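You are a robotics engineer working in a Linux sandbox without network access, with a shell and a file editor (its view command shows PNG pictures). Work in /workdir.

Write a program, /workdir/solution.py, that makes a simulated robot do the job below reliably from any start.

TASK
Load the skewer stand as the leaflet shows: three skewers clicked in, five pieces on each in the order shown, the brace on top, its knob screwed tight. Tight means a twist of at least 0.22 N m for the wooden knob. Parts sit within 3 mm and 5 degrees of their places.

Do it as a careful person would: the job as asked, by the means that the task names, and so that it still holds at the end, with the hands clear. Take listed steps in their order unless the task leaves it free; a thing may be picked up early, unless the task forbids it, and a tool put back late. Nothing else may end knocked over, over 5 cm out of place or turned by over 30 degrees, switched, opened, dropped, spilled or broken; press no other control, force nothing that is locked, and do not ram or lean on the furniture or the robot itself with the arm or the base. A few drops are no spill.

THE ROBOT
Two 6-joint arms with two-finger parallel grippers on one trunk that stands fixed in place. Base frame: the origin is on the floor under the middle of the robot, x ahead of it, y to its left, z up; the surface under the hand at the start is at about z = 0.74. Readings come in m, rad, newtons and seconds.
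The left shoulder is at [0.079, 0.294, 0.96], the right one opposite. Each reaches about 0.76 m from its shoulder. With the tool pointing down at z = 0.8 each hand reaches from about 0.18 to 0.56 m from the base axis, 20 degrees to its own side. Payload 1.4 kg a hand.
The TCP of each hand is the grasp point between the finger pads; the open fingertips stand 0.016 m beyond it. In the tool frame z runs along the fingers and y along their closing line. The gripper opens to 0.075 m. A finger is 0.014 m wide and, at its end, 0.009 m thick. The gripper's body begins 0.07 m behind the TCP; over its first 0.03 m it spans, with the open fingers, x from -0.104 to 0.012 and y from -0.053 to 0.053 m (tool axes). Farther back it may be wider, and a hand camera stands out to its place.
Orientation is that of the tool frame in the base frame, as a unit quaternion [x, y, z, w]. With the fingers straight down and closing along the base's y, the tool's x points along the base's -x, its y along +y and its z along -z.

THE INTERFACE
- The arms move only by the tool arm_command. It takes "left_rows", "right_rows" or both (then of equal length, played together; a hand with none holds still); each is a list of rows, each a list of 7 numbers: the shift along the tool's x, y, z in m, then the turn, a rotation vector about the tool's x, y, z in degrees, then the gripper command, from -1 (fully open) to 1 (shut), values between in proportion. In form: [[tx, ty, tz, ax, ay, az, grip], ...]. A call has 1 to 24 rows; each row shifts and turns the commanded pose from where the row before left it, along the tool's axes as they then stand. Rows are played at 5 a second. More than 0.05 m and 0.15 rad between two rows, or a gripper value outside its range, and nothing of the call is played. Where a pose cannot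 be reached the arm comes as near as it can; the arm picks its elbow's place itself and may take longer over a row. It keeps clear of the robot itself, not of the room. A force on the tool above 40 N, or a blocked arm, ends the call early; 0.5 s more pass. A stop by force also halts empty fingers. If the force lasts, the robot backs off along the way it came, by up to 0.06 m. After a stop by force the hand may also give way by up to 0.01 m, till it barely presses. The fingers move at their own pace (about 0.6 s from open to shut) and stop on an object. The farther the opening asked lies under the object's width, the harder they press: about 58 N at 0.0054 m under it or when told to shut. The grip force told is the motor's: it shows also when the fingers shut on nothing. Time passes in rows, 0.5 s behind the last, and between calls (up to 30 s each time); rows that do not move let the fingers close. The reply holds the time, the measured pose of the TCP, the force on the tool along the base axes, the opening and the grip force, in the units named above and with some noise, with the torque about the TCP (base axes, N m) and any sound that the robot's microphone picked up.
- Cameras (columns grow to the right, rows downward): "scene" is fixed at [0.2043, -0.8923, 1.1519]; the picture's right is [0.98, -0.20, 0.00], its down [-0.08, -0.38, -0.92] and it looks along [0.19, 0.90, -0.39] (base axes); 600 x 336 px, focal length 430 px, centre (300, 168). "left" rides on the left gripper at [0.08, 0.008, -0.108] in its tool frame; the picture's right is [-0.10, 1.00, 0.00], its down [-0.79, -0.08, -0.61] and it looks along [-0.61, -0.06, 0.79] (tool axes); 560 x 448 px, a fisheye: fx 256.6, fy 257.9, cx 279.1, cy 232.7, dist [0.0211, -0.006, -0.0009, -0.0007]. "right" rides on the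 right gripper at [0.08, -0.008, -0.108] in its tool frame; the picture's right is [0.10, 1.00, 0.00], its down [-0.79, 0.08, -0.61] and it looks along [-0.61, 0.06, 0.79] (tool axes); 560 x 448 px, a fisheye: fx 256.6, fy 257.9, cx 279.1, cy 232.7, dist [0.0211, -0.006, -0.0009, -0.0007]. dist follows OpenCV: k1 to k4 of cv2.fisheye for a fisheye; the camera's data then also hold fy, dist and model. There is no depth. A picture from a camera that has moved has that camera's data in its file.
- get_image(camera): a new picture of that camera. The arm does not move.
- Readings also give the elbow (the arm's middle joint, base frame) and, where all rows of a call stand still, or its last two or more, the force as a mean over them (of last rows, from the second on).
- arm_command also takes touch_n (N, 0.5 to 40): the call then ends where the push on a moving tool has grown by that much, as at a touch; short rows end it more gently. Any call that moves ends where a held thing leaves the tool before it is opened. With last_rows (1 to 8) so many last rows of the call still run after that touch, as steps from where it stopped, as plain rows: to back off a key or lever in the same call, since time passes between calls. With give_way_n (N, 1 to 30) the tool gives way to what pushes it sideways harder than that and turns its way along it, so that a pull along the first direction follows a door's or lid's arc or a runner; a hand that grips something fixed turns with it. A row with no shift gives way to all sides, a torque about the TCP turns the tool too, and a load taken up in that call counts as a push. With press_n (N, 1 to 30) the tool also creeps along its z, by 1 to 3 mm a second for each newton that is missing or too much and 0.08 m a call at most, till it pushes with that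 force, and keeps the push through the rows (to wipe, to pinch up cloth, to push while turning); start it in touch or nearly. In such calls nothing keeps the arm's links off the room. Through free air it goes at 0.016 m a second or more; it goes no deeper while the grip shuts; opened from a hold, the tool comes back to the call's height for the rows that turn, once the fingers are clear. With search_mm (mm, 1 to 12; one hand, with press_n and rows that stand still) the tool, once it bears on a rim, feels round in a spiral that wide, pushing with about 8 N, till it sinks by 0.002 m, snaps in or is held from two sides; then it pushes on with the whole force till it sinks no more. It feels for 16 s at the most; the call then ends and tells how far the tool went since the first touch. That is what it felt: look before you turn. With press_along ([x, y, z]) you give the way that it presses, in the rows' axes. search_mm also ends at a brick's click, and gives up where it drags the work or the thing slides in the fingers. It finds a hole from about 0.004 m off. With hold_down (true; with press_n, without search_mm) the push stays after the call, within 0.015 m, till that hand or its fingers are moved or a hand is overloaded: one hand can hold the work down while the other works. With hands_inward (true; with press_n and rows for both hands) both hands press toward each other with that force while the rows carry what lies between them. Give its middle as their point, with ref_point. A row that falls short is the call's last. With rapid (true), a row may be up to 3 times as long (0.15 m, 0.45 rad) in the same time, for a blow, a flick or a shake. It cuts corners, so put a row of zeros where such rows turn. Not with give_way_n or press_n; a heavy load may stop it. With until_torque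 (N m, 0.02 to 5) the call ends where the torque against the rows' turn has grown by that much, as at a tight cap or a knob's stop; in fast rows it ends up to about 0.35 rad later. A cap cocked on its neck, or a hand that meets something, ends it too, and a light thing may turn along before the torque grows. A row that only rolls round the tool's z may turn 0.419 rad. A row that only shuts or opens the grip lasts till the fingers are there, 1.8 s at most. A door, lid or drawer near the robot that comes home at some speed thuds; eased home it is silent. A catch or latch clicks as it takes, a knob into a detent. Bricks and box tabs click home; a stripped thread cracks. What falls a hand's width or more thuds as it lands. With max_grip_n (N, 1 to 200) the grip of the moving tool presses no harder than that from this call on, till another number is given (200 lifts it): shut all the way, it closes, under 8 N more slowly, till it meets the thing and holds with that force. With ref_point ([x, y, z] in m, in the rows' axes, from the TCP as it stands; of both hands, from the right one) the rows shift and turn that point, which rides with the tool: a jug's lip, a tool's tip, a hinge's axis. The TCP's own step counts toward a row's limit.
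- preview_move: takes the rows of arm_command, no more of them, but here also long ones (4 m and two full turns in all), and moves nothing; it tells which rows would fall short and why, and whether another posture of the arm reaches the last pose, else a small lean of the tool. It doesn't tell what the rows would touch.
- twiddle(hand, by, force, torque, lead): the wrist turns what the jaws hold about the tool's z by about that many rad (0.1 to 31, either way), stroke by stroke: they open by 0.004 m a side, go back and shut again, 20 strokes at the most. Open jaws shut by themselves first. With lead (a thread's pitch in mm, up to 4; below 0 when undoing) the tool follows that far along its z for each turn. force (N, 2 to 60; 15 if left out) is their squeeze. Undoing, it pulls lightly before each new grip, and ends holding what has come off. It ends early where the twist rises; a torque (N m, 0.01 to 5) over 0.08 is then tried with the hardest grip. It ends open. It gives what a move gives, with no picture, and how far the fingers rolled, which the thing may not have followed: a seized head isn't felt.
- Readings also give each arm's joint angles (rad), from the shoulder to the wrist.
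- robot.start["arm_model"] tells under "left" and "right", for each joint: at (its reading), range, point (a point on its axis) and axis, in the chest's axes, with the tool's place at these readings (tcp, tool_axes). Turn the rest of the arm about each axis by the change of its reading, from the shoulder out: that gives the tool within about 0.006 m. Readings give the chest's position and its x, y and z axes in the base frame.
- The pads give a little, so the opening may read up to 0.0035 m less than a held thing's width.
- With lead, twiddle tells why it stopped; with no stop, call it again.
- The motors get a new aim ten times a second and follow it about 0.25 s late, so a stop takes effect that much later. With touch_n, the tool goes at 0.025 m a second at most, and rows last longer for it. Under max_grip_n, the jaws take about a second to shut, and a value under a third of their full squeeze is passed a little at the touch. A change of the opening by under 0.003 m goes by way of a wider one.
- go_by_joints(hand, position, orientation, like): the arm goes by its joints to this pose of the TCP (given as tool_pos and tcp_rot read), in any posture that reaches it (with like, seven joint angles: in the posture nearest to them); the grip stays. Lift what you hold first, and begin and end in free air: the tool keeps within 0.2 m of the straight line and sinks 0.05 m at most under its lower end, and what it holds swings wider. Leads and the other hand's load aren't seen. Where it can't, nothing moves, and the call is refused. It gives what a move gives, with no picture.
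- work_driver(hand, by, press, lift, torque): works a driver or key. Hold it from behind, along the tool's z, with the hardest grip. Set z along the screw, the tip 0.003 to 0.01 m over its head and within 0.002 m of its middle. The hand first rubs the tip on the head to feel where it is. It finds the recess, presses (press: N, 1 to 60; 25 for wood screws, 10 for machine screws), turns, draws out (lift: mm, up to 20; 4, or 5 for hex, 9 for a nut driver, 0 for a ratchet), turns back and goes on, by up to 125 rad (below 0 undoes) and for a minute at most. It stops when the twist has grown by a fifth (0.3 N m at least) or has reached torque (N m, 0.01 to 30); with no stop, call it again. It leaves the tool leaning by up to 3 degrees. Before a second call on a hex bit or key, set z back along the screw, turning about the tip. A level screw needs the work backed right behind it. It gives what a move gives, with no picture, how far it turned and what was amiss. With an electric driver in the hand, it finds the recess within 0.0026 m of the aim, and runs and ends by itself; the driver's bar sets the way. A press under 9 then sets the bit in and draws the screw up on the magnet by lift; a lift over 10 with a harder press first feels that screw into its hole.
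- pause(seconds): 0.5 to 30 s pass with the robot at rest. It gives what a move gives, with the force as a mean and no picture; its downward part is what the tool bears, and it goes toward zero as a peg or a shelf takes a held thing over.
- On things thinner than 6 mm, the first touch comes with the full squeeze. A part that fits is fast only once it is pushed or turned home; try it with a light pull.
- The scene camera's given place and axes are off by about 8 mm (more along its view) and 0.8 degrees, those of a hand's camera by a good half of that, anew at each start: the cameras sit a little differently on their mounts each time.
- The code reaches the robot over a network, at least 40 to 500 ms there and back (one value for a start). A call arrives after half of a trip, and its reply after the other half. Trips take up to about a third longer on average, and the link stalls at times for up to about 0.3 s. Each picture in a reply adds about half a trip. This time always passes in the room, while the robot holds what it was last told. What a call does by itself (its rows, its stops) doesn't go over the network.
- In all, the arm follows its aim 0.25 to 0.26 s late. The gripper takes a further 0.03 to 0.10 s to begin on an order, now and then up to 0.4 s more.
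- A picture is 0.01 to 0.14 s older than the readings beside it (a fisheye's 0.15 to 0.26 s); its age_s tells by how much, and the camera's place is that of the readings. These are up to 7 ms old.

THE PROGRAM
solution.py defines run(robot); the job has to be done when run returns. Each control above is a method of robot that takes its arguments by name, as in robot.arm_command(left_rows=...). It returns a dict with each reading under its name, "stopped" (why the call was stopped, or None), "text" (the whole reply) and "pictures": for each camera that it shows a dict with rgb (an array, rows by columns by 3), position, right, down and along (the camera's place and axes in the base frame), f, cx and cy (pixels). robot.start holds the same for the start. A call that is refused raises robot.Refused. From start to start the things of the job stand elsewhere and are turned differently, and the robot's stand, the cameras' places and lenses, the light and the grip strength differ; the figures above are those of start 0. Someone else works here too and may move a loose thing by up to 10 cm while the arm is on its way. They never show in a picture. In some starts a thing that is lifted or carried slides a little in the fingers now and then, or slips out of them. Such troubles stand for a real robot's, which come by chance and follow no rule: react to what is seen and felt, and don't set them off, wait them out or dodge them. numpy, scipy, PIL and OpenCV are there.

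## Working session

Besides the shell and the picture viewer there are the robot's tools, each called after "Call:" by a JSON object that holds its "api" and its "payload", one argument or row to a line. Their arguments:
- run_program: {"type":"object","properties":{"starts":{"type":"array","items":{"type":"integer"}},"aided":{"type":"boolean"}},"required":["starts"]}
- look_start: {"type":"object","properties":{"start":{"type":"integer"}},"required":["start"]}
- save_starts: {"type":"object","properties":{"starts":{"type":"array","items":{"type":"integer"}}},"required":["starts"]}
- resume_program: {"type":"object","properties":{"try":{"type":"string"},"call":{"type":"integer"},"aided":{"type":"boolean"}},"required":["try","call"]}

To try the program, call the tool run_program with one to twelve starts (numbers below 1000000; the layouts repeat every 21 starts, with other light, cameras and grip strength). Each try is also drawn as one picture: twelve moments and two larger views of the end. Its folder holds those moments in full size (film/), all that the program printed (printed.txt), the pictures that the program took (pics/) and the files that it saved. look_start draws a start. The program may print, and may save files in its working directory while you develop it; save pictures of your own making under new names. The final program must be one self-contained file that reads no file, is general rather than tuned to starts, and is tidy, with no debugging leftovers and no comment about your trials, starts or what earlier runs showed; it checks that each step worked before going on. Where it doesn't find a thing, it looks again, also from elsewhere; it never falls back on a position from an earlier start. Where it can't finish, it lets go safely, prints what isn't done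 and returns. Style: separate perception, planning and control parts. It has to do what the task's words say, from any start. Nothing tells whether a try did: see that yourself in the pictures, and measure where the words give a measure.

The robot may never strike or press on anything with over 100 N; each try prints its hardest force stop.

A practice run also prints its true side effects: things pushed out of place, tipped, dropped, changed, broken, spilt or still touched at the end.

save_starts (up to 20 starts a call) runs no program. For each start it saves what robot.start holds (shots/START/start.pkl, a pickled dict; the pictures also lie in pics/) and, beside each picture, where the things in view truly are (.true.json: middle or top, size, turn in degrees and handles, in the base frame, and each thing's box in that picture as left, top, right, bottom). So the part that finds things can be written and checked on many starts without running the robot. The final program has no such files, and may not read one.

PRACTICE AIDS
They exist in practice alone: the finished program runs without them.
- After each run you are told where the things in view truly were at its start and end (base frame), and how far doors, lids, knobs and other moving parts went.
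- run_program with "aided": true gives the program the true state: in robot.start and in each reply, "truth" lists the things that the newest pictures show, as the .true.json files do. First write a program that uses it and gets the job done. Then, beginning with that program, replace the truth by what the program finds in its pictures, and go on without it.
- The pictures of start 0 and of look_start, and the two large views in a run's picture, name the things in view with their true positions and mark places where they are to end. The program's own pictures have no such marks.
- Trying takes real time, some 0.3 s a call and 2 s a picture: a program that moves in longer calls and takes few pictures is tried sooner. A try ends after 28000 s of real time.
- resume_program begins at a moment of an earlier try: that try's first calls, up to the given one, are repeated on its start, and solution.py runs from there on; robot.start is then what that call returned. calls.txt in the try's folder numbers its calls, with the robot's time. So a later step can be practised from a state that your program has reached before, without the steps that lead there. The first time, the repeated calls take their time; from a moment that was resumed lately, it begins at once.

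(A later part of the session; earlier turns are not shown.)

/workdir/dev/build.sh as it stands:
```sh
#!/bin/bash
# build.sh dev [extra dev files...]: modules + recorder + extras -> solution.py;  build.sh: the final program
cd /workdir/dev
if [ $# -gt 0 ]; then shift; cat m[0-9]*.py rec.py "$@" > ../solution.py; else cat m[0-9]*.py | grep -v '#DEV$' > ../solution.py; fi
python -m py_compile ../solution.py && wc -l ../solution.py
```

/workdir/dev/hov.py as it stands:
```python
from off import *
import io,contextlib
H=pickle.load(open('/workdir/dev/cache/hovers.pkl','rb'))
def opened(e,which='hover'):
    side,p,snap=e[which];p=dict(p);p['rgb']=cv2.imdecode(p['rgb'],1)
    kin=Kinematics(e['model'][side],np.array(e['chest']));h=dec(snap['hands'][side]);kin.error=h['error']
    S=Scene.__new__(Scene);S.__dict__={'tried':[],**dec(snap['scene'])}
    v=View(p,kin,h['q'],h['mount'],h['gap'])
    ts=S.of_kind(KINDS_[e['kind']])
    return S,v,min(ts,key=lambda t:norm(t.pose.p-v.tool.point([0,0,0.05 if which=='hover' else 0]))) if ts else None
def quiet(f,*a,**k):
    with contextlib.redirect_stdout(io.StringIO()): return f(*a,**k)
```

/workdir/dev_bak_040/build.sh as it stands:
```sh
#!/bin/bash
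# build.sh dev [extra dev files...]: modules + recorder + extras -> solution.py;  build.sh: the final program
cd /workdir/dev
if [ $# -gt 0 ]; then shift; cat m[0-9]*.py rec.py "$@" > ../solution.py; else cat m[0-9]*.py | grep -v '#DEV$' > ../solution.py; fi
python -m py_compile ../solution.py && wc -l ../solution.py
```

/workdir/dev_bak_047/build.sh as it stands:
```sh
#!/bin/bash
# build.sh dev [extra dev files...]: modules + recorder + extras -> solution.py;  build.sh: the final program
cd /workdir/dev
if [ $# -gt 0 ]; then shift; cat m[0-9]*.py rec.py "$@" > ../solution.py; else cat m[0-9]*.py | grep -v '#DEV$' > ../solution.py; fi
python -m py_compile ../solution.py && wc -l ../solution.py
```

```bash
cd /workdir/dev; cat t95.py; OMP_NUM_THREADS=1 timeout 500 python t95.py new 80 108 420 423 424 2>&1 | tail -20
```

```text
# examine on all cached hovers; prints the odd ones and draws them
from hov import *
import sys
from multiprocessing import Pool
def one(i):
    e=H[i];S,v,t=opened(e)
    if t is None or norm(t.pose.p-v.tool.p)>0.09: return None
    was=t.pose
    buf=io.StringIO()
    with contextlib.redirect_stdout(buf):
        S.update(v)
        seen=S.examine(v,t) if t in S.loose else None
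    gone=t not in S.loose
    p=seen or was
    turn_=min(angle_between(p.axis,was.axis),np.pi if t.kind is KNOB else angle_between(-p.axis,was.axis))/DEG
    sight=unit(was.p-v.pose.p);d=p.p-was.p
    return dict(i=i,gone=gone,turn=turn_,deep=d@sight/MM,side=norm(d-sight*(d@sight))/MM,text=' '.join(l.strip() for l in buf.getvalue().splitlines() if not l.strip().startswith('new')),p=(p.p,p.R),was=(was.p,was.R),facing=facing(v,was))
if __name__=='__main__':
    ids=eval(sys.argv[2]) if len(sys.argv)>2 else range(len(H))
    R=[r for r in Pool(2).map(one,ids) if r];pickle.dump(R,open('cache/ex_%s.pkl'%sys.argv[1],'wb'))
    for r in R:
        e=H[r['i']]
        if r['gone'] or r['turn']>15 or abs(r['deep'])>9 or r['side']>9 or len(sys.argv)>2: print(r['i'],e['run'],e['start'],e['call'],e['kind'],'GONE'*r['gone'],'turn %.0f deep %.0f side %.0f face %.2f'%(r['turn'],r['deep'],r['side'],r['facing']),r['text'][:110])
Traceback (most recent call last):
  File "/workdir/dev/t95.py", line 20, in <module>
    R=[r for r in Pool(2).map(one,ids) if r];pickle.dump(R,open('cache/ex_%s.pkl'%sys.argv[1],'wb'))
                  ~~~~~~~~~~~^^^^^^^^^
TypeError: 'int' object is not iterable
```

```bash
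cd /workdir/dev; OMP_NUM_THREADS=1 timeout 500 python t95.py new "[80,108,420,423,424]" 2>&1 | tail -20
```

```text
80 37 228 346 sausage  turn 0 deep -3 side 9 face 0.67 ways ['3: 0.85', '3: 0.85', '80: 0.51', '3: 0.82', '56: 0.53'] examine [-0.385  5.039 -1.315] tilt 3 agree 0.8
108 41 421 143 onion  turn 0 deep -1 side 14 face 0.72 ways ['4: 0.88', '4: 0.89', '4: 0.89', '5: 0.88', '89: 0.72'] examine [-2.065 10.412  0.   ] tilt 4 agree 0.89
420 47 509 530 knob  turn 0 deep 0 side 0 face -0.97 
423 47 509 589 knob  turn 0 deep 0 side 0 face 1.00 
424 47 509 617 knob  turn 0 deep 0 side 0 face 0.96 
```

```bash
cd /workdir/dev; ./build.sh dev; rm -rf ../dev_bak_048; mkdir ../dev_bak_048; cp m[0-9]*.py rec.py ../dev_bak_048/; df -h /workdir | tail -1
```

```text
2713 ../solution.py
/dev/vda        252G  9.7G   72G  12% /
```

Call:
{"api": "run_program", "payload": {
  "starts": [500,504,512,513,514,515,516,517,518,519,520,521]
}}

```text
start 500: the program ran to its end; ended at 1191 s after 707 calls; force stops 0; side effects: none; picture: runs/048_start500/film.png
truly, at the start (base frame, m): skewer stand middle [0.465, -0.07, 0.831], turned -90.0 degrees; three-armed brace middle [0.407, -0.389, 0.773], turned -69.0 degrees; red onion piece middle [0.416, 0.135, 0.759], turned -91.0 degrees; red onion piece middle [0.59, 0.293, 0.759], turned 21.0 degrees; red onion piece middle [0.297, 0.252, 0.749], turned 103.0 degrees; pork cube middle [0.671, 0.216, 0.753], turned 31.0 degrees; pork cube middle [0.663, 0.328, 0.753], turned 31.0 degrees; pork cube middle [0.302, 0.029, 0.753], turned 35.0 degrees; pickle chunk middle [0.443, 0.348, 0.749], turned -25.0 degrees; pickle chunk middle [0.626, -0.075, 0.749], turned 113.0 degrees; pickle chunk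 middle [0.55, 0.194, 0.759], turned 154.0 degrees; smoked sausage chunk middle [0.526, 0.348, 0.751], turned -16.0 degrees; smoked sausage chunk middle [0.365, 0.292, 0.761], turned -7.0 degrees; smoked sausage chunk middle [0.578, 0.079, 0.756], turned -174.0 degrees; pineapple chunk middle [0.338, 0.342, 0.75], turned -106.0 degrees; pineapple chunk middle [0.617, -0.008, 0.75], turned -136.0 degrees
truly, at the end (base frame, m): skewer stand middle [0.465, -0.07, 0.831], turned -90.0 degrees; three-armed brace middle [0.473, -0.083, 0.902], turned 31.0 degrees; red onion piece middle [0.497, -0.125, 0.779], turned -104.0 degrees; red onion piece middle [0.497, -0.014, 0.779], turned -12.0 degrees; red onion piece middle [0.401, -0.069, 0.779], turned -96.0 degrees; pork cube middle [0.498, -0.014, 0.802], turned -29.0 degrees; pork cube middle [0.401, -0.069, 0.802], turned -27.0 degrees; pork cube middle [0.496, -0.126, 0.802], turned -93.0 degrees; pickle chunk middle [0.498, -0.015, 0.825], turned -59.0 degrees; pickle chunk middle [0.498, -0.126, 0.825], turned 101.0 degrees; pickle chunk middle [0.401, -0.069, 0.825], turned 90.0 degrees; smoked sausage chunk middle [0.496, -0.014, 0.846], turned -56.0 degrees; smoked sausage chunk middle [0.498, -0.125, 0.846], turned -40.0 degrees; smoked sausage chunk middle [0.402, -0.069, 0.846], turned -170.0 degrees; pineapple chunk middle [0.401, -0.07, 0.867], turned 134.0 degrees; pineapple chunk middle [0.498, -0.014, 0.867], turned -121.0 degrees
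     aim [ 2.04 -0.11] twist 0.0 height 3.0
      aim [ 2.32 -0.88] twist 0.0 height 3.9
      aim [-1.16 -1.93] twist 0.0 height 3.9
      aim [1.89 0.41] twist 0.0 height 3.7
      aim [-2.6  -0.95] twist 0.0 height 4.6
      aim [-0.76 -0.53] twist 0.0 height 5.3
    in hand [ 0.44 -0.08 -0.28] [-0.54  1.98  1.79] agree 0.81
    stand [0.22 1.55 2.18] [-0.03 -0.14  0.12] agree 0.70
    miss [-2.26  0.53] height 5.9 lean 1.2
      aim [-2.26  0.53] twist 0.0 height 5.9
      aim [-0.74  0.76] twist 0.0 height 5.7
      aim [-0.26 -0.11] twist 0.0 height 5.9
    dipped -0.2 off [-0.24  1.4 ] F [-1.4 -0.3 -0.8]
    thread: below mouth -0.2 then 3.6 [-1.7 -2.6 -0.3]
    stand [-1.17  1.05  1.28] [0.41 0.2  0.06] agree 0.64
    shows 0.7817767
    stand [ 2.73 -0.11  2.78] [ 0.14 -0.32 -0.21] agree 0.56
[633] tighten right angle 2.44 tilt 15 [459.91 -70.91 946.77]
    stroke [454.58 -67.61 205.57] F [-3.  -3.5  0.3] M [ 0.4  -0.3   0.05]
    stroke [454.42 -67.26 206.86] F [-2.3 -2.3  0. ] M [ 0.31 -0.21  0.06]
    stroke [455.   -67.31 208.33] F [-1.3 -1.1 -0.3] M [ 0.12 -0.04  0.04]
    stroke [455.72 -68.02 207.46] F [-3.1 -2.8 -0.3] M [ 0.37 -0.22  0.07]
    stroke [455.61 -68.4  207.89] F [-1.6 -0.9  0. ] M [0.04 0.   0.07]
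    stroke [454.62 -67.07 206.61] F [-1.9 -1.4 -1.8] M [ 0.11 -0.02  0.02]
    stroke [455.36 -68.06 208.15] F [-2.7 -1.3 -0.2] M [0.05 0.01 0.04]
    stroke [455.06 -67.34 206.1 ] F [-1.9 -1.3  1.6] M [ 0.21 -0.02  0.03]
    stroke [454.53 -66.69 204.86] F [-3.  -2.3 -0.2] M [ 0.43 -0.3   0.03]
    stroke [454.73 -66.89 202.56] F [-3.6 -2.9 -2.2] M [ 0.36 -0.22  0.01]
    stroke [454.71 -67.46 202.55] F [-2.5 -2.7  0.1] M [ 0.26 -0.21  0.04]
    stroke [454.02 -66.94 202.9 ] F [-2.8 -1.7  0.7] M [ 0.46 -0.33  0.05]
    stroke [454.39 -66.29 203.48] F [-2.3 -0.1  0.8] M [0.   0.01 0.05]
    stroke [454.23 -66.81 201.14] F [-1.8 -1.4  0. ] M [ 0.17 -0.04 -0.01]
    stroke [454.1  -66.78 201.77] F [-2.6 -1.8 -0.1] M [ 0.47 -0.35  0.03]
    > 696 stopped in row 13 (right hand): the torque grew by the amount asked; the commanded pose is now the measured on
    stroke [452.73 -72.7  200.36] F [-0.5  1.  -1.4] M [ 0.05 -0.06 -0.12]
      twist 0.21 [0.05 0.03 0.09] az 111.5
      twist 0.23 [0.08 0.03 0.11] az 111.4
      twist 0.28 [0.1  0.06 0.16] az 111.2
      twist 0.44 [0.08 0.05 0.32] az 110.7
      twist 0.42 [0.09 0.04 0.3 ] az 109.6
      twist 0.47 [0.11 0.01 0.35] az 108.9
The stand is loaded and its knob is tight.
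peak MB 399

start 504: the program ran to its end; ended at 1032 s after 618 calls; force stops 0; side effects: none; picture: runs/048_start504/film.png
truly, at the start (base frame, m): skewer stand middle [0.365, -0.12, 0.831], turned -90.0 degrees; three-armed brace middle [0.282, -0.38, 0.773], turned -94.0 degrees; red onion piece middle [0.273, 0.31, 0.749], turned -139.0 degrees; red onion piece middle [0.554, 0.164, 0.754], turned 95.0 degrees; red onion piece middle [0.523, -0.075, 0.749], turned 141.0 degrees; pork cube middle [0.387, 0.277, 0.753], turned -17.0 degrees; pork cube middle [0.504, 0.086, 0.763], turned -90.0 degrees; pork cube middle [0.433, 0.21, 0.763], turned -72.0 degrees; pickle chunk middle [0.332, 0.233, 0.759], turned 105.0 degrees; pickle chunk middle [0.421, 0.028, 0.749], turned 18.0 degrees; pickle chunk middle [0.501, 0.169, 0.759], turned -7.0 degrees; smoked sausage chunk middle [0.532, 0.03, 0.756], turned -173.0 degrees; smoked sausage chunk middle [0.436, 0.083, 0.761], turned 81.0 degrees; smoked sausage chunk middle [0.444, 0.149, 0.761], turned -100.0 degrees; pineapple chunk middle [0.213, 0.287, 0.75], turned 79.0 degrees; pineapple chunk middle [0.469, 0.277, 0.75], turned -141.0 degrees
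truly, at the end (base frame, m): skewer stand middle [0.365, -0.12, 0.831], turned -90.0 degrees; three-armed brace middle [0.349, -0.121, 0.902], turned -90.0 degrees; red onion piece middle [0.301, -0.12, 0.779], turned -80.0 degrees; red onion piece middle [0.396, -0.065, 0.779], turned 38.0 degrees; red onion piece middle [0.397, -0.175, 0.779], turned 36.0 degrees; pork cube middle [0.396, -0.065, 0.802], turned -137.0 degrees; pork cube middle [0.396, -0.176, 0.802], turned -61.0 degrees; pork cube middle [0.301, -0.119, 0.802], turned -105.0 degrees; pickle chunk middle [0.302, -0.119, 0.825], turned 53.0 degrees; pickle chunk middle [0.397, -0.176, 0.825], turned -52.0 degrees; pickle chunk middle [0.398, -0.065, 0.825], turned -18.0 degrees; smoked sausage chunk middle [0.397, -0.064, 0.846], turned -136.0 degrees; smoked sausage chunk middle [0.396, -0.175, 0.846], turned 64.0 degrees; smoked sausage chunk middle [0.3, -0.119, 0.846], turned -151.0 degrees; pineapple chunk middle [0.302, -0.12, 0.867], turned -59.0 degrees; pineapple chunk middle [0.396, -0.175, 0.867], turned -164.0 degrees
26.3 lean 4.4
      aim [0.63 0.54] twist 0.0 height 6.5
    in hand [-0.89  0.22  0.75] [-0.68 21.56  4.65] agree 0.94
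    stand [0.8  1.47 0.38] [ 0.18 -0.31 -0.07] agree 0.84
    miss [ 0.92 -0.25] height 6.4 lean 0.7
      aim [ 0.92 -0.25] twist 0.0 height 6.4
      aim [-0.45 -0.22] twist 0.0 height 6.3
    dipped 1.0 off [-0.01  0.41] F [-1.4 -1.6  3.6]
    thread: below mouth 1.0 then 0.1 [0.9 0.5 3.8]
    pulled 11.9 [ 0.1  0.2 -0.4]
    in hand [ 0.82 -0.19 -0.9 ] [-0.79  3.42  0.31] agree 0.83
    stand [1.   2.01 0.6 ] [ 0.28 -0.34 -0.06] agree 0.84
    miss [ 4.95 -0.35] height 11.8 lean 3.9
      aim [ 0.08 -0.12] twist 0.0 height 4.0
    in hand [ 0.52 -0.15 -0.44] [-3.02 -9.46 -1.2 ] agree 0.83
    stand [1.98 1.15 1.15] [ 0.42 -0.39 -0.2 ] agree 0.83
    miss [-0.34 -1.67] height 3.1 lean 1.9
      aim [-0.34 -1.67] twist 0.0 height 3.1
      aim [ 0.34 -0.18] twist 0.0 height 3.2
    dipped 1.4 off [-0.61  0.01] F [-1.5 -0.9  1.8]
    thread: below mouth 1.4 then 5.9 [2.1 0.8 1.5]
    stand [ 1.84 -0.93  1.65] [ 0.12 -0.49  0.16] agree 0.78
    shows 0.6911373
    stand [0.86 2.27 2.34] [ 0.56 -0.37 -0.01] agree 0.54
[543] tighten right angle 3.49 tilt 0 [ 359.1  -115.76  946.33]
    stroke [ 359.26 -114.6   210.6 ] F [1.4 0.8 1. ] M [-0.05  0.11  0.02]
    stroke [ 359.79 -114.78  206.02] F [2.4 1.1 0.3] M [-0.07  0.13  0.04]
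    stroke [ 358.97 -114.96  205.29] F [3.4 1.1 0.5] M [-0.1   0.27  0.  ]
    stroke [ 359.63 -114.63  205.89] F [0.9 0.8 0.6] M [-0.1  0.1  0. ]
    stroke [ 359.57 -114.72  204.34] F [1.  1.  0.6] M [-0.03  0.09  0.06]
    stroke [ 359.68 -114.8   202.71] F [ 2.2  2.3 -0.1] M [-0.12  0.06  0.03]
    stroke [ 359.28 -114.41  202.74] F [ 1.3  0.7 -0.1] M [ 0.   -0.04  0.07]
    stroke [ 359.9  -115.24  200.82] F [2.6 1.1 0. ] M [-0.06  0.12  0.06]
    stroke [ 359.32 -114.78  200.84] F [1.6 1.2 0.4] M [-0.09  0.19  0.  ]
    stroke [ 359.83 -114.56  200.84] F [2.6 1.  1.4] M [-0.14  0.24  0.02]
    > 607 stopped in row 3 (right hand): the torque grew by the amount asked; the commanded pose is now the measured one
    stroke [ 358.12 -116.35  201.31] F [-2.  -0.4 -0.2] M [-0.36 -0.11 -0.06]
      twist 0.01 [-0.21 -0.08 -0.05] az 106.8
      twist 0.12 [-0.16 -0.06  0.06] az 106.7
      twist 0.22 [-0.1  -0.04  0.16] az 106.6
      twist 0.29 [-0.08 -0.09  0.23] az 106.5
      twist 0.38 [-0.08 -0.04  0.32] az 106.4
      twist 0.50 [-0.03 -0.03  0.44] az 106.0
The stand is loaded and its knob is tight.
peak MB 399

start 512: the program ran to its end; ended at 1029 s after 590 calls; force stops 0; side effects: none; picture: runs/048_start512/film.png
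truly, at the start (base frame, m): skewer stand middle [0.415, -0.12, 0.831], turned -90.0 degrees; three-armed brace middle [0.391, -0.486, 0.757], turned 3.0 degrees; red onion piece middle [0.627, 0.195, 0.749], turned -19.0 degrees; red onion piece middle [0.573, -0.056, 0.749], turned 137.0 degrees; red onion piece middle [0.304, 0.149, 0.759], turned -78.0 degrees; pork cube middle [0.37, 0.207, 0.763], turned -139.0 degrees; pork cube middle [0.578, 0.275, 0.753], turned 25.0 degrees; pork cube middle [0.54, 0.024, 0.753], turned -58.0 degrees; pickle chunk middle [0.451, 0.269, 0.754], turned 113.0 degrees; pickle chunk middle [0.429, 0.152, 0.759], turned -85.0 degrees; pickle chunk middle [0.38, 0.278, 0.749], turned 140.0 degrees; smoked sausage chunk middle [0.462, 0.053, 0.761], turned -78.0 degrees; smoked sausage chunk middle [0.308, 0.294, 0.751], turned -43.0 degrees; smoked sausage chunk middle [0.6, 0.134, 0.758], turned 148.0 degrees; pineapple chunk middle [0.299, 0.234, 0.76], turned -38.0 degrees; pineapple chunk middle [0.304, 0.085, 0.76], turned -101.0 degrees
truly, at the end (base frame, m): skewer stand middle [0.415, -0.12, 0.831], turned -90.0 degrees; three-armed brace middle [0.423, -0.134, 0.902], turned 31.0 degrees; red onion piece middle [0.351, -0.12, 0.779], turned -84.0 degrees; red onion piece middle [0.446, -0.175, 0.779], turned 162.0 degrees; red onion piece middle [0.446, -0.065, 0.779], turned -102.0 degrees; pork cube middle [0.446, -0.175, 0.802], turned -150.0 degrees; pork cube middle [0.35, -0.12, 0.802], turned 61.0 degrees; pork cube middle [0.447, -0.066, 0.802], turned -44.0 degrees; pickle chunk middle [0.446, -0.064, 0.825], turned 20.0 degrees; pickle chunk middle [0.447, -0.174, 0.825], turned -105.0 degrees;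 pickle chunk middle [0.352, -0.12, 0.825], turned 136.0 degrees; smoked sausage chunk middle [0.447, -0.064, 0.846], turned -96.0 degrees; smoked sausage chunk middle [0.352, -0.12, 0.846], turned -58.0 degrees; smoked sausage chunk middle [0.447, -0.174, 0.846], turned 98.0 degrees; pineapple chunk middle [0.351, -0.119, 0.867], turned -150.0 degrees; pineapple chunk middle [0.447, -0.176, 0.867], turned -165.0 degrees
-0.11  0.32  0.41] agree 0.74
    shows [ 0.48  0.31 -1.39] [-0.2   0.15  0.47] agree 0.64
[493 795s] knob right [ 500.   -267.88  766.9 ] to [ 408.18 -125.43  944.  ] cost 0.17 tilt 10 hold 10
    ways ['1: 0.84', '19: 0.66', '94: 0.42', '19: 0.69', '27: 0.49']
    examine [ 1.15 -2.6   0.1 ] tilt 1 agree 0.84
    at [-1.14  3.19 -0.32] [ 0.15 -0.62 -0.2 ] agree 0.83
    short [-0.84  2.76  0.72] [ 0.2 -0.2  1. ]
    gap 32.9 held [-0.44  0.9   0.57]
    in hand [-0.1   0.41  0.5 ] [-0.36 -0.55 -0.99] agree 0.90
    stand [1.61 2.83 2.14] [ 0.38 -0.24  0.37] agree 0.75
    miss [3.68 0.84] height 19.0 lean 0.8
      aim [-1.46 -0.04] twist 0.0 height 10.3
      aim [0.64 0.18] twist 0.0 height 10.6
    in hand [0.04 0.39 0.32] [-0.67 11.7  -1.74] agree 0.84
    stand [1.24 2.2  1.35] [ 0.37 -0.14  0.3 ] agree 0.79
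    miss [ 0.58 -0.  ] height 11.5 lean 0.7
      aim [ 0.58 -0.  ] twist 0.0 height 11.5
    dipped 4.1 off [-0.28  0.57] F [-1.7 -1.3 -1.1]
    thread: below mouth 4.1 then 5.2 [0.3 0.9 0.6]
    stand [-3.17  1.98  1.96] [0.31 0.55 0.54] agree 0.76
    shows 0.8724866
    stand [1.18 6.02 1.34] [ 0.86 -0.38  0.2 ] agree 0.41
[515] tighten right angle 3.32 tilt 0 [ 408.   -122.46  945.32]
    stroke [ 407.46 -122.88  210.92] F [2.  1.2 2.6] M [-0.1   0.2   0.04]
    stroke [ 407.64 -123.23  204.51] F [ 1.5  1.  -0.7] M [0.   0.1  0.06]
    stroke [ 407.74 -123.86  204.3 ] F [ 2.5  1.4 -0.1] M [-0.17  0.41  0.04]
    stroke [ 408.03 -124.64  204.63] F [1.5 0.9 0.1] M [-0.06  0.08  0.02]
    stroke [ 407.74 -124.04  203.54] F [3.4 1.6 0.3] M [-0.2   0.48  0.04]
    stroke [ 407.98 -123.06  202.52] F [0.  0.2 0.5] M [ 0.04 -0.03  0.01]
    stroke [ 407.53 -124.09  200.53] F [ 1.4  1.  -0.4] M [0.   0.06 0.05]
    stroke [ 407.88 -124.68  201.44] F [2.4 1.8 1. ] M [-0.2   0.39  0.05]
    stroke [ 407.54 -123.63  200.26] F [ 2.2  2.2 -0.9] M [-0.19  0.34  0.06]
    stroke [ 407.73 -123.92  200.4 ] F [1.8 1.7 1.6] M [-0.18  0.42  0.05]
    > 579 stopped in row 13 (right hand): the torque grew by the amount asked; the commanded pose is now the measured on
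    stroke [ 406.93 -124.3   198.05] F [-1.5  0.6 -0.1] M [-0.21  0.22 -0.12]
      twist 0.12 [-0.12  0.12  0.  ] az 32.1
      twist 0.22 [-0.11  0.12  0.1 ] az 32.0
      twist 0.32 [-0.08  0.19  0.2 ] az 31.9
      twist 0.43 [-0.19  0.31  0.31] az 31.7
      twist 0.43 [-0.14  0.26  0.31] az 31.1
      twist 0.48 [-0.13  0.26  0.36] az 30.5
The stand is loaded and its knob is tight.
peak MB 399

start 513: the program ran to its end; ended at 1135 s after 618 calls; force stops 0; side effects: none; picture: runs/048_start513/film.png
truly, at the start (base frame, m): skewer stand middle [0.465, -0.07, 0.831], turned -90.0 degrees; three-armed brace middle [0.419, -0.378, 0.773], turned -80.0 degrees; red onion piece middle [0.47, 0.363, 0.749], turned -130.0 degrees; red onion piece middle [0.632, 0.327, 0.749], turned 4.0 degrees; red onion piece middle [0.354, 0.199, 0.759], turned -78.0 degrees; pork cube middle [0.512, 0.27, 0.763], turned 69.0 degrees; pork cube middle [0.679, 0.258, 0.753], turned 150.0 degrees; pork cube middle [0.625, -0.014, 0.753], turned -56.0 degrees; pickle chunk middle [0.387, 0.336, 0.749], turned -121.0 degrees; pickle chunk middle [0.567, 0.255, 0.759], turned 26.0 degrees; pickle chunk middle [0.311, 0.282, 0.756], turned -12.0 degrees; smoked sausage chunk middle [0.487, 0.195, 0.761], turned -140.0 degrees; smoked sausage chunk middle [0.417, 0.264, 0.761], turned -82.0 degrees; smoked sausage chunk middle [0.32, 0.351, 0.751], turned 57.0 degrees; pineapple chunk middle [0.548, 0.334, 0.75], turned 108.0 degrees; pineapple chunk middle [0.609, 0.136, 0.76], turned 106.0 degrees
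truly, at the end (base frame, m): skewer stand middle [0.46, -0.109, 0.831], turned -68.0 degrees; three-armed brace middle [0.445, -0.116, 0.902], turned -68.0 degrees; red onion piece middle [0.4, -0.133, 0.779], turned 168.0 degrees; red onion piece middle [0.469, -0.045, 0.779], turned -91.0 degrees; red onion piece middle [0.511, -0.148, 0.779], turned -78.0 degrees; pork cube middle [0.47, -0.046, 0.802], turned 20.0 degrees; pork cube middle [0.402, -0.133, 0.802], turned 130.0 degrees; pork cube middle [0.511, -0.147, 0.802], turned 6.0 degrees; pickle chunk middle [0.401, -0.133, 0.825], turned 118.0 degrees; pickle chunk middle [0.47, -0.045, 0.825], turned 0.0 degrees; pickle chunk middle [0.511, -0.148, 0.825], turned -72.0 degrees; smoked sausage chunk middle [0.51, -0.149, 0.846], turned -145.0 degrees; smoked sausage chunk middle [0.402, -0.133, 0.846], turned 167.0 degrees; smoked sausage chunk middle [0.47, -0.046, 0.846], turned -32.0 degrees; pineapple chunk middle [0.47, -0.045, 0.867], turned 143.0 degrees; pineapple chunk middle [0.4, -0.132, 0.867], turned 38.0 degrees
m [0.52 0.45] twist 0.0 height 13.2
      aim [-2.56 -2.26] twist 0.0 height 11.7
      aim [-0.17 -1.17] twist 0.0 height 11.7
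      aim [-0.74 -1.15] twist 0.0 height 12.0
      aim [ 1.26 -0.17] twist 0.0 height 11.4
    dipped 1.7 off [0.29 0.79] F [-1.7 -0.9 -0.4]
    thread: below mouth 1.7 then 1.5 [-1.3 -2.1  0. ]
    pulled 22.9 [-2.4 -1.6 -0.9]
    in hand [ 0.41  0.13 -0.53] [ 0.66  2.26 -1.57] agree 0.75
    stand [-0.19  2.82  1.66] [0.21 0.31 0.5 ] agree 0.62
    miss [ 2.98 -8.57] height 9.3 lean 3.3
      aim [ 0.44 -1.1 ] twist 0.0 height 3.1
    in hand [ 0.76  0.03 -1.2 ] [ 0.88 14.89 -1.62] agree 0.76
    stand [0.68 1.64 1.28] [0.42 0.16 0.44] agree 0.71
    miss [ 1.22 -2.01] height 3.8 lean 0.7
      aim [ 1.22 -2.01] twist 0.0 height 3.8
      aim [ 0.44 -0.85] twist 0.0 height 3.5
      aim [-0.45  0.38] twist 0.0 height 3.3
    dipped 3.3 off [-1.1   1.15] F [-1.1  0.   0.1]
    thread: below mouth 3.3 then 5.0 [-1.3 -1.8 -0.5]
    stand [ 2.66 -2.79  2.91] [-0.21 -0.28  0.61] agree 0.70
    shows 0.68958694
    stand [-2.66 -0.05  1.14] [0.42 0.8  0.18] agree 0.56
[539] tighten right angle 3.32 tilt 5 [ 457.76 -112.84  945.12]
    stroke [ 458.26 -111.31  204.88] F [-0.1 -0.3  0.3] M [ 0.22 -0.44  0.04]
    stroke [ 456.78 -109.79  203.61] F [ 1.5  0.6 -0.6] M [0.   0.01 0.03]
    stroke [ 456.86 -109.19  203.46] F [1.5 1.3 0.1] M [ 0.01 -0.03  0.07]
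    stroke [ 456.41 -109.4   202.17] F [1.4 1.9 0.8] M [0.   0.07 0.04]
    stroke [ 456.76 -109.38  199.24] F [-0.1  0.3  0.8] M [-0.06  0.2   0.04]
    stroke [ 456.42 -109.52  199.04] F [-1.   1.1 -0.5] M [ 0.1  -0.06  0.03]
    stroke [ 456.14 -109.26  198.17] F [3.5 2.4 0.5] M [ 0.07 -0.02  0.08]
    stroke [ 456.1  -109.07  198.06] F [ 1.5  0.8 -0.3] M [ 0.11 -0.21  0.04]
    stroke [ 456.57 -108.96  198.38] F [ 0.6  1.7 -0.1] M [ 0.01 -0.03  0.07]
    stroke [ 456.67 -108.12  198.29] F [3.6 2.5 0.1] M [-0.22  0.51  0.05]
    > 606 stopped in row 13 (right hand): the torque grew by the amount asked; the commanded pose is now the measured on
    stroke [ 455.95 -109.52  194.21] F [ 0.6  0.9 -0.6] M [-0.36  0.66 -0.11]
      twist 0.14 [-0.29  0.4   0.03] az 33.0
      twist 0.23 [-0.24  0.32  0.12] az 33.0
      twist 0.36 [-0.17  0.26  0.25] az 32.9
      twist 0.36 [-0.03  0.08  0.25] az 32.6
      twist 0.44 [-0.02  0.07  0.33] az 31.9
      twist 0.41 [0.   0.06 0.3 ] az 31.1
      twist 0.46 [-0.02  0.06  0.35] az 30.3
The stand is loaded and its knob is tight.
peak MB 406

start 514: the program ran to its end; ended at 1082 s after 540 calls; force stops 0; side effects: none; picture: runs/048_start514/film.png
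truly, at the start (base frame, m): skewer stand middle [0.415, -0.12, 0.831], turned -90.0 degrees; three-armed brace middle [0.357, -0.509, 0.753], turned -180.0 degrees; red onion piece middle [0.435, 0.084, 0.759], turned 97.0 degrees; red onion piece middle [0.296, 0.273, 0.749], turned 13.0 degrees; red onion piece middle [0.546, 0.272, 0.754], turned -10.0 degrees; pork cube middle [0.612, 0.197, 0.753], turned 15.0 degrees; pork cube middle [0.494, 0.22, 0.763], turned 105.0 degrees; pork cube middle [0.572, -0.062, 0.753], turned 171.0 degrees; pickle chunk middle [0.546, 0.159, 0.759], turned -132.0 degrees; pickle chunk middle [0.41, 0.214, 0.759], turned -20.0 degrees; pickle chunk middle [0.522, 0.084, 0.759], turned -106.0 degrees; smoked sausage chunk middle [0.482, 0.278, 0.751], turned 32.0 degrees; smoked sausage chunk middle [0.349, 0.289, 0.751], turned 0.0 degrees; smoked sausage chunk middle [0.602, 0.304, 0.751], turned 179.0 degrees; pineapple chunk middle [0.409, 0.271, 0.755], turned -13.0 degrees; pineapple chunk middle [0.458, 0.025, 0.75], turned -79.0 degrees
truly, at the end (base frame, m): skewer stand middle [0.415, -0.12, 0.831], turned -90.0 degrees; three-armed brace middle [0.399, -0.12, 0.902], turned -89.0 degrees; red onion piece middle [0.446, -0.175, 0.779], turned 68.0 degrees; red onion piece middle [0.448, -0.065, 0.779], turned -89.0 degrees; red onion piece middle [0.351, -0.12, 0.779], turned -121.0 degrees; pork cube middle [0.448, -0.064, 0.802], turned 46.0 degrees; pork cube middle [0.352, -0.12, 0.802], turned 73.0 degrees; pork cube middle [0.447, -0.174, 0.802], turned 134.0 degrees; pickle chunk middle [0.447, -0.065, 0.825], turned -165.0 degrees; pickle chunk middle [0.35, -0.119, 0.825], turned -30.0 degrees;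 pickle chunk middle [0.447, -0.175, 0.825], turned -111.0 degrees; smoked sausage chunk middle [0.352, -0.12, 0.846], turned 51.0 degrees; smoked sausage chunk middle [0.447, -0.176, 0.846], turned -13.0 degrees; smoked sausage chunk middle [0.447, -0.063, 0.846], turned 135.0 degrees; pineapple chunk middle [0.351, -0.119, 0.867], turned -152.0 degrees; pineapple chunk middle [0.446, -0.065, 0.867], turned -47.0 degrees
0.58 -1.04] [-0.96 -0.53 -0.33] agree 0.68
[443 814s] knob right [ 462.21 -385.88  777.42] to [ 417.35 -114.04  944.  ] cost 0.22 tilt 18 hold 18
    ways ['1: 0.82', '1: 0.82', '69: 0.50', '1: 0.81', '31: 0.56']
    examine [-0.81 -2.01 -0.42] tilt 1 agree 0.82
    at [ 0.19 -0.41  0.67] [-0.73  0.84 -0.93] agree 0.80
    short [ 1.83 -0.35  1.12] [-2.  -0.3  0.3]
    gap 33.3 held [-0.34 -0.13  1.47]
    in hand [ 0.47 -0.31 -0.59] [0.13 0.19 0.23] agree 0.86
    stand [-0.76  2.82  0.5 ] [ 0.36 -0.01  0.83] agree 0.78
    miss [-0.25  3.92] height 23.6 lean 0.3
      aim [0.83 0.41] twist 0.0 height 6.1
    in hand [-0.09 -0.29  0.38] [ 0.27 -1.13 -2.55] agree 0.85
    stand [-0.25  2.83  0.25] [ 0.29 -0.13  0.72] agree 0.66
    miss [ 0.29 -0.69] height 5.6 lean 1.2
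      aim [ 0.29 -0.69] twist 0.0 height 5.6
      aim [-0.91  1.72] twist 0.0 height 5.0
      aim [-0.13  0.47] twist 0.0 height 5.1
    dipped 3.3 off [ 0.91 -0.86] F [-0.6 -0.5 -1.4]
    thread: below mouth 3.3 then 5.4 [-1.6 -2.  -0.2]
    stand [-3.93  1.52  1.37] [0.46 0.53 0.88] agree 0.67
    shows 0.71037513
    stand [1.15 2.87 1.15] [ 0.96 -0.35  0.16] agree 0.46
[465] tighten right angle 3.32 tilt 5 [ 417.25 -114.59  945.12]
    stroke [ 417.64 -113.77  206.9 ] F [1.5 2.  0.9] M [-0.02 -0.02  0.05]
    stroke [ 416.79 -112.85  203.3 ] F [ 3.1  2.1 -0.4] M [-0.21  0.43  0.08]
    stroke [ 416.31 -112.16  203.29] F [1.8 1.9 0.2] M [ 0.04 -0.04  0.02]
    stroke [ 416.3  -111.61  203.54] F [2.9 2.6 0.5] M [-0.13  0.3   0.04]
    stroke [ 416.35 -111.94  201.28] F [2.1 2.1 0.5] M [-0.06  0.13  0.05]
    stroke [ 416.73 -112.31  201.78] F [4.4 2.3 2. ] M [-0.22  0.53  0.11]
    stroke [ 416.04 -111.21  200.96] F [ 0.5  0.9 -0.2] M [-0.01  0.08  0.07]
    stroke [ 415.97 -110.86  199.57] F [1.8 2.9 0.2] M [-0.06  0.08  0.03]
    stroke [ 416.4  -111.24  199.26] F [3.5 2.2 1.8] M [-0.13  0.39  0.02]
    stroke [ 416.77 -111.79  199.02] F [2.6 1.4 0.4] M [-0.04  0.06  0.05]
    > 529 stopped in row 12 (right hand): the torque grew by the amount asked; the commanded pose is now the measured on
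    stroke [ 414.66 -110.58  197.47] F [-0.6  1.2 -0.2] M [-0.09  0.25 -0.03]
      twist 0.12 [-0.08  0.16  0.09] az 37.4
      twist 0.17 [-0.07  0.14  0.14] az 37.3
      twist 0.29 [-0.21  0.3   0.26] az 36.9
      twist 0.34 [-0.12  0.16  0.31] az 36.2
      twist 0.35 [-0.04  0.1   0.32] az 35.5
      twist 0.37 [0.02 0.02 0.34] az 34.8
The stand is loaded and its knob is tight.
peak MB 399

start 515: the program ran to its end; ended at 1067 s after 628 calls; force stops 0; side effects: none; picture: runs/048_start515/film.png
truly, at the start (base frame, m): skewer stand middle [0.415, -0.12, 0.831], turned -90.0 degrees; three-armed brace middle [0.355, -0.412, 0.773], turned -86.0 degrees; red onion piece middle [0.327, 0.206, 0.759], turned -94.0 degrees; red onion piece middle [0.34, 0.297, 0.749], turned 28.0 degrees; red onion piece middle [0.487, 0.071, 0.759], turned -157.0 degrees; pork cube middle [0.555, 0.311, 0.753], turned -125.0 degrees; pork cube middle [0.51, 0.215, 0.763], turned -104.0 degrees; pork cube middle [0.557, -0.106, 0.753], turned 75.0 degrees; pickle chunk middle [0.243, 0.277, 0.749], turned -87.0 degrees; pickle chunk middle [0.426, 0.294, 0.749], turned -68.0 degrees; pickle chunk middle [0.558, 0.023, 0.755], turned 1.0 degrees; smoked sausage chunk middle [0.569, 0.155, 0.761], turned -128.0 degrees; smoked sausage chunk middle [0.435, 0.155, 0.761], turned -111.0 degrees; smoked sausage chunk middle [0.642, 0.197, 0.751], turned -21.0 degrees; pineapple chunk middle [0.245, 0.115, 0.75], turned 74.0 degrees; pineapple chunk middle [0.304, 0.085, 0.76], turned -101.0 degrees
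truly, at the end (base frame, m): skewer stand middle [0.415, -0.12, 0.831], turned -90.0 degrees; three-armed brace middle [0.399, -0.12, 0.902], turned -90.0 degrees; red onion piece middle [0.35, -0.12, 0.779], turned -150.0 degrees; red onion piece middle [0.447, -0.064, 0.779], turned 33.0 degrees; red onion piece middle [0.447, -0.176, 0.779], turned -175.0 degrees; pork cube middle [0.447, -0.064, 0.802], turned -136.0 degrees; pork cube middle [0.352, -0.119, 0.802], turned -165.0 degrees; pork cube middle [0.447, -0.175, 0.802], turned 30.0 degrees; pickle chunk middle [0.447, -0.065, 0.825], turned 21.0 degrees; pickle chunk middle [0.351, -0.119, 0.825], turned -100.0 degrees; pickle chunk middle [0.447, -0.176, 0.825], turned 6.0 degrees; smoked sausage chunk middle [0.352, -0.119, 0.846], turned 163.0 degrees; smoked sausage chunk middle [0.446, -0.176, 0.846], turned -137.0 degrees; smoked sausage chunk middle [0.447, -0.064, 0.846], turned -51.0 degrees; pineapple chunk middle [0.35, -0.12, 0.867], turned -136.0 degrees; pineapple chunk middle [0.446, -0.176, 0.867], turned -165.0 degrees
 [-0.58 -1.39  0.77] tilt 1 agree 0.81
    at [ 1.   -0.85  0.71] [-1.06  0.01 -1.28] agree 0.77
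    short [1.71 0.12 0.05] [-0.8  0.2  0.1]
    at [0.1  1.56 0.03] [ 0.55  0.25 -0.54] agree 0.82
    short [6.2  1.65 6.22] [-1.5  0.7  0.2]
    gap 32.2 held [-3.89  1.23  3.26]
    in hand [-0.59 -0.27  0.33] [ 0.69 -0.26  0.13] agree 0.81
    stand [-0.36  2.77  1.68] [ 0.03 -0.16  0.08] agree 0.67
    miss [-1.34  3.75] height 22.5 lean 0.2
      aim [ 2.59 -3.46] twist 0.0 height 7.1
      aim [ 0.8  -1.03] twist 0.0 height 6.8
      aim [ 0.56 -0.74] twist 0.0 height 6.6
    in hand [-0.54 -0.23  0.31] [ 1.22 -0.11 -0.48] agree 0.84
    stand [0.77 3.2  1.85] [-0.05 -0.38  0.18] agree 0.65
    miss [ 1.28 -0.05] height 6.5 lean 1.1
      aim [ 1.28 -0.05] twist 0.0 height 6.5
      aim [-0.25 -0.15] twist 0.0 height 6.8
    dipped 5.1 off [-0.52  0.63] F [-0.9 -0.4 -0.7]
    thread: below mouth 5.1 then 5.5 [-0.9 -2.1 -2.8]
    stand [0.41 3.12 1.44] [ 0.75 -0.03  0.41] agree 0.65
    shows 0.77380836
    stand [2.33 1.65 2.12] [ 0.49 -0.45  0.14] agree 0.43
[548] tighten right angle 3.32 tilt 0 [ 402.77 -125.39  946.11]
    stroke [ 402.48 -124.76  206.93] F [2.1 1.3 2.8] M [-0.02  0.11  0.01]
    stroke [ 402.37 -123.67  205.17] F [0.7 0.5 0.5] M [ 0.08 -0.05  0.06]
    stroke [ 402.51 -124.04  205.1 ] F [0.5 0.6 0.4] M [ 0.11 -0.21  0.03]
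    stroke [ 402.57 -124.84  203.11] F [1.5 0.2 0. ] M [0.09 0.   0.03]
    stroke [ 401.79 -122.53  203.93] F [ 2.1  1.1 -0.3] M [-0.02  0.07  0.07]
    stroke [ 401.73 -122.56  201.96] F [0.8 0.7 0.4] M [ 0.07 -0.06  0.02]
    stroke [ 402.05 -123.39  201.81] F [ 2.4  2.3 -0.6] M [-0.08  0.19  0.03]
    stroke [ 402.03 -123.33  200.38] F [2.  1.4 0.3] M [-0.05  0.37  0.11]
    stroke [ 402.37 -123.56  200.95] F [1.6 1.2 0.6] M [ 0.1  -0.13  0.05]
    stroke [ 402.3  -124.06  200.64] F [4.2 1.5 2.3] M [-0.19  0.56  0.06]
    stroke [ 402.24 -123.67  200.  ] F [3.1 1.1 0.7] M [-0.11  0.29  0.08]
    > 617 stopped in row 6 (right hand): the torque grew by the amount asked; the commanded pose is now the measured one
    stroke [ 402.69 -128.37  198.16] F [-0.5  0.7  2.7] M [ 0.04 -0.39 -0.09]
      twist 0.16 [ 0.04 -0.28  0.07] az 179.9
      twist 0.27 [ 0.02 -0.36  0.18] az 179.7
      twist 0.30 [-0.01 -0.14  0.21] az 179.6
      twist 0.35 [ 0.02 -0.19  0.26] az 179.1
      twist 0.39 [-0.03  0.19  0.3 ] az 178.8
      twist 0.43 [-0.03  0.51  0.34] az 178.4
The stand is loaded and its knob is tight.
peak MB 398

start 516: the program ran to its end; ended at 974 s after 535 calls; force stops 0; side effects: none; picture: runs/048_start516/film.png
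truly, at the start (base frame, m): skewer stand middle [0.415, -0.12, 0.831], turned -90.0 degrees; three-armed brace middle [0.364, -0.38, 0.773], turned -90.0 degrees; red onion piece middle [0.243, 0.08, 0.749], turned 83.0 degrees; red onion piece middle [0.655, 0.222, 0.749], turned -149.0 degrees; red onion piece middle [0.322, 0.248, 0.759], turned -54.0 degrees; pork cube middle [0.474, 0.229, 0.763], turned -165.0 degrees; pork cube middle [0.484, 0.023, 0.753], turned -59.0 degrees; pork cube middle [0.558, -0.073, 0.753], turned 33.0 degrees; pickle chunk middle [0.54, 0.232, 0.759], turned -20.0 degrees; pickle chunk middle [0.64, 0.158, 0.749], turned 139.0 degrees; pickle chunk middle [0.494, 0.137, 0.759], turned 103.0 degrees; smoked sausage chunk middle [0.552, 0.083, 0.761], turned -6.0 degrees; smoked sausage chunk middle [0.248, 0.179, 0.751], turned 179.0 degrees; smoked sausage chunk middle [0.59, 0.289, 0.751], turned 104.0 degrees; pineapple chunk middle [0.367, 0.15, 0.76], turned -81.0 degrees; pineapple chunk middle [0.456, 0.313, 0.75], turned 104.0 degrees
truly, at the end (base frame, m): skewer stand middle [0.415, -0.12, 0.831], turned -90.0 degrees; three-armed brace middle [0.398, -0.12, 0.902], turned -90.0 degrees; red onion piece middle [0.446, -0.175, 0.779], turned -6.0 degrees; red onion piece middle [0.447, -0.064, 0.779], turned 151.0 degrees; red onion piece middle [0.351, -0.119, 0.779], turned -41.0 degrees; pork cube middle [0.446, -0.064, 0.802], turned 137.0 degrees; pork cube middle [0.446, -0.176, 0.802], turned -60.0 degrees; pork cube middle [0.35, -0.121, 0.802], turned 28.0 degrees; pickle chunk middle [0.351, -0.12, 0.825], turned -86.0 degrees; pickle chunk middle [0.446, -0.063, 0.825], turned 117.0 degrees; pickle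 chunk middle [0.447, -0.177, 0.825], turned 90.0 degrees; smoked sausage chunk middle [0.351, -0.119, 0.846], turned -63.0 degrees; smoked sausage chunk middle [0.447, -0.176, 0.846], turned 133.0 degrees; smoked sausage chunk middle [0.446, -0.064, 0.846], turned 104.0 degrees; pineapple chunk middle [0.446, -0.176, 0.867], turned -76.0 degrees; pineapple chunk middle [0.351, -0.119, 0.867], turned 30.0 degrees
     aim [-0.75  0.63] twist 0.0 height 6.2
    in hand [-1.84  0.05 -0.  ] [ 1.22 -0.18  0.93] agree 0.84
    stand [-1.28  3.83  0.7 ] [ 0.18 -0.02 -0.28] agree 0.69
    miss [0.22 0.48] height 5.9 lean 0.4
      aim [0.22 0.48] twist 0.0 height 5.9
    dipped 2.8 off [0.05 0.08] F [-0.2 -0.1  0.2]
    thread: below mouth 2.8 then 4.5 [ 1.  -1.2 -0.7]
    stand [ 1.94 -2.26  2.05] [-0.16 -0.3   0.27] agree 0.69
    shows 0.8265133
    stand [-1.02  1.18  1.78] [ 0.39 -0.02 -0.29] agree 0.54
[446] tighten right angle 3.32 tilt 5 [ 418.53 -117.59  945.77]
    stroke [ 419.12 -117.46  206.32] F [3.3 1.4 2.5] M [-0.26  0.52  0.1 ]
    stroke [ 418.   -116.23  202.02] F [ 1.2  1.8 -0.3] M [-0.04  0.14  0.09]
    stroke [ 418.45 -115.29  202.88] F [0.2 0.2 0.2] M [ 0.19 -0.49  0.06]
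    stroke [ 417.9  -115.41  201.02] F [ 1.6  1.5 -0.1] M [-0.03  0.06  0.05]
    > 473 stopped in row 3 (right hand): the torque grew by the amount asked; the commanded pose is now the measured one
    stroke [ 420.99 -121.38  201.75] F [-0.2  0.3  0.9] M [-0.02  0.11 -0.03]
      twist 0.09 [-0.08  0.16  0.06] az -162.7
      twist 0.08 [-0.04  0.09  0.05] az -163.4
      twist 0.08 [-0.03  0.07  0.05] az -164.3
      twist 0.07 [-0.01  0.16  0.04] az -165.3
      twist 0.10 [0.04 0.1  0.07] az -166.2
      twist 0.05 [-0.08  0.32  0.02] az -166.9
      twist 0.06 [0.02 0.12 0.03] az -167.8
      twist 0.08 [0.04 0.03 0.05] az -169.0
      twist 0.08 [0.05 0.01 0.05] az -169.8
      twist 0.08 [0.05 0.02 0.05] az -170.8
      twist 0.10 [0.04 0.11 0.07] az -171.6
      twist 0.10 [0.04 0.05 0.07] az -172.8
    stroke [ 417.95 -115.02  201.97] F [2.9 2.7 0.9] M [-0.24  0.63  0.05]
    stroke [ 417.91 -115.02  200.82] F [ 3.   2.4 -0.7] M [-0.12  0.32  0.02]
    stroke [ 417.68 -114.61  200.52] F [1.9 1.8 0.2] M [-0.03  0.16  0.02]
    stroke [ 418.05 -115.02  199.67] F [3.9 2.2 0.8] M [-0.11  0.35  0.08]
    stroke [ 418.1  -115.45  197.59] F [2.1 0.2 0. ] M [ 0.04 -0.09  0.02]
    stroke [ 418.27 -114.81  196.52] F [-0.4  1.  -0.4] M [ 0.19 -0.45  0.02]
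    > 526 stopped in row 9 (right hand): the torque grew by the amount asked; the commanded pose is now the measured one
    stroke [ 416.13 -116.11  196.76] F [ 0.4  1.6 -0.4] M [-0.5   0.38 -0.06]
      twist 0.14 [-0.29  0.23  0.08] az 56.5
      twist 0.20 [-0.2   0.15  0.14] az 56.5
      twist 0.23 [-0.12  0.12  0.17] az 56.3
      twist 0.40 [-0.01 -0.01  0.34] az 56.0
The stand is loaded and its knob is tight.
peak MB 399

start 517: the program ran to its end; ended at 1131 s after 553 calls; force stops 0; side effects: none; picture: runs/048_start517/film.png
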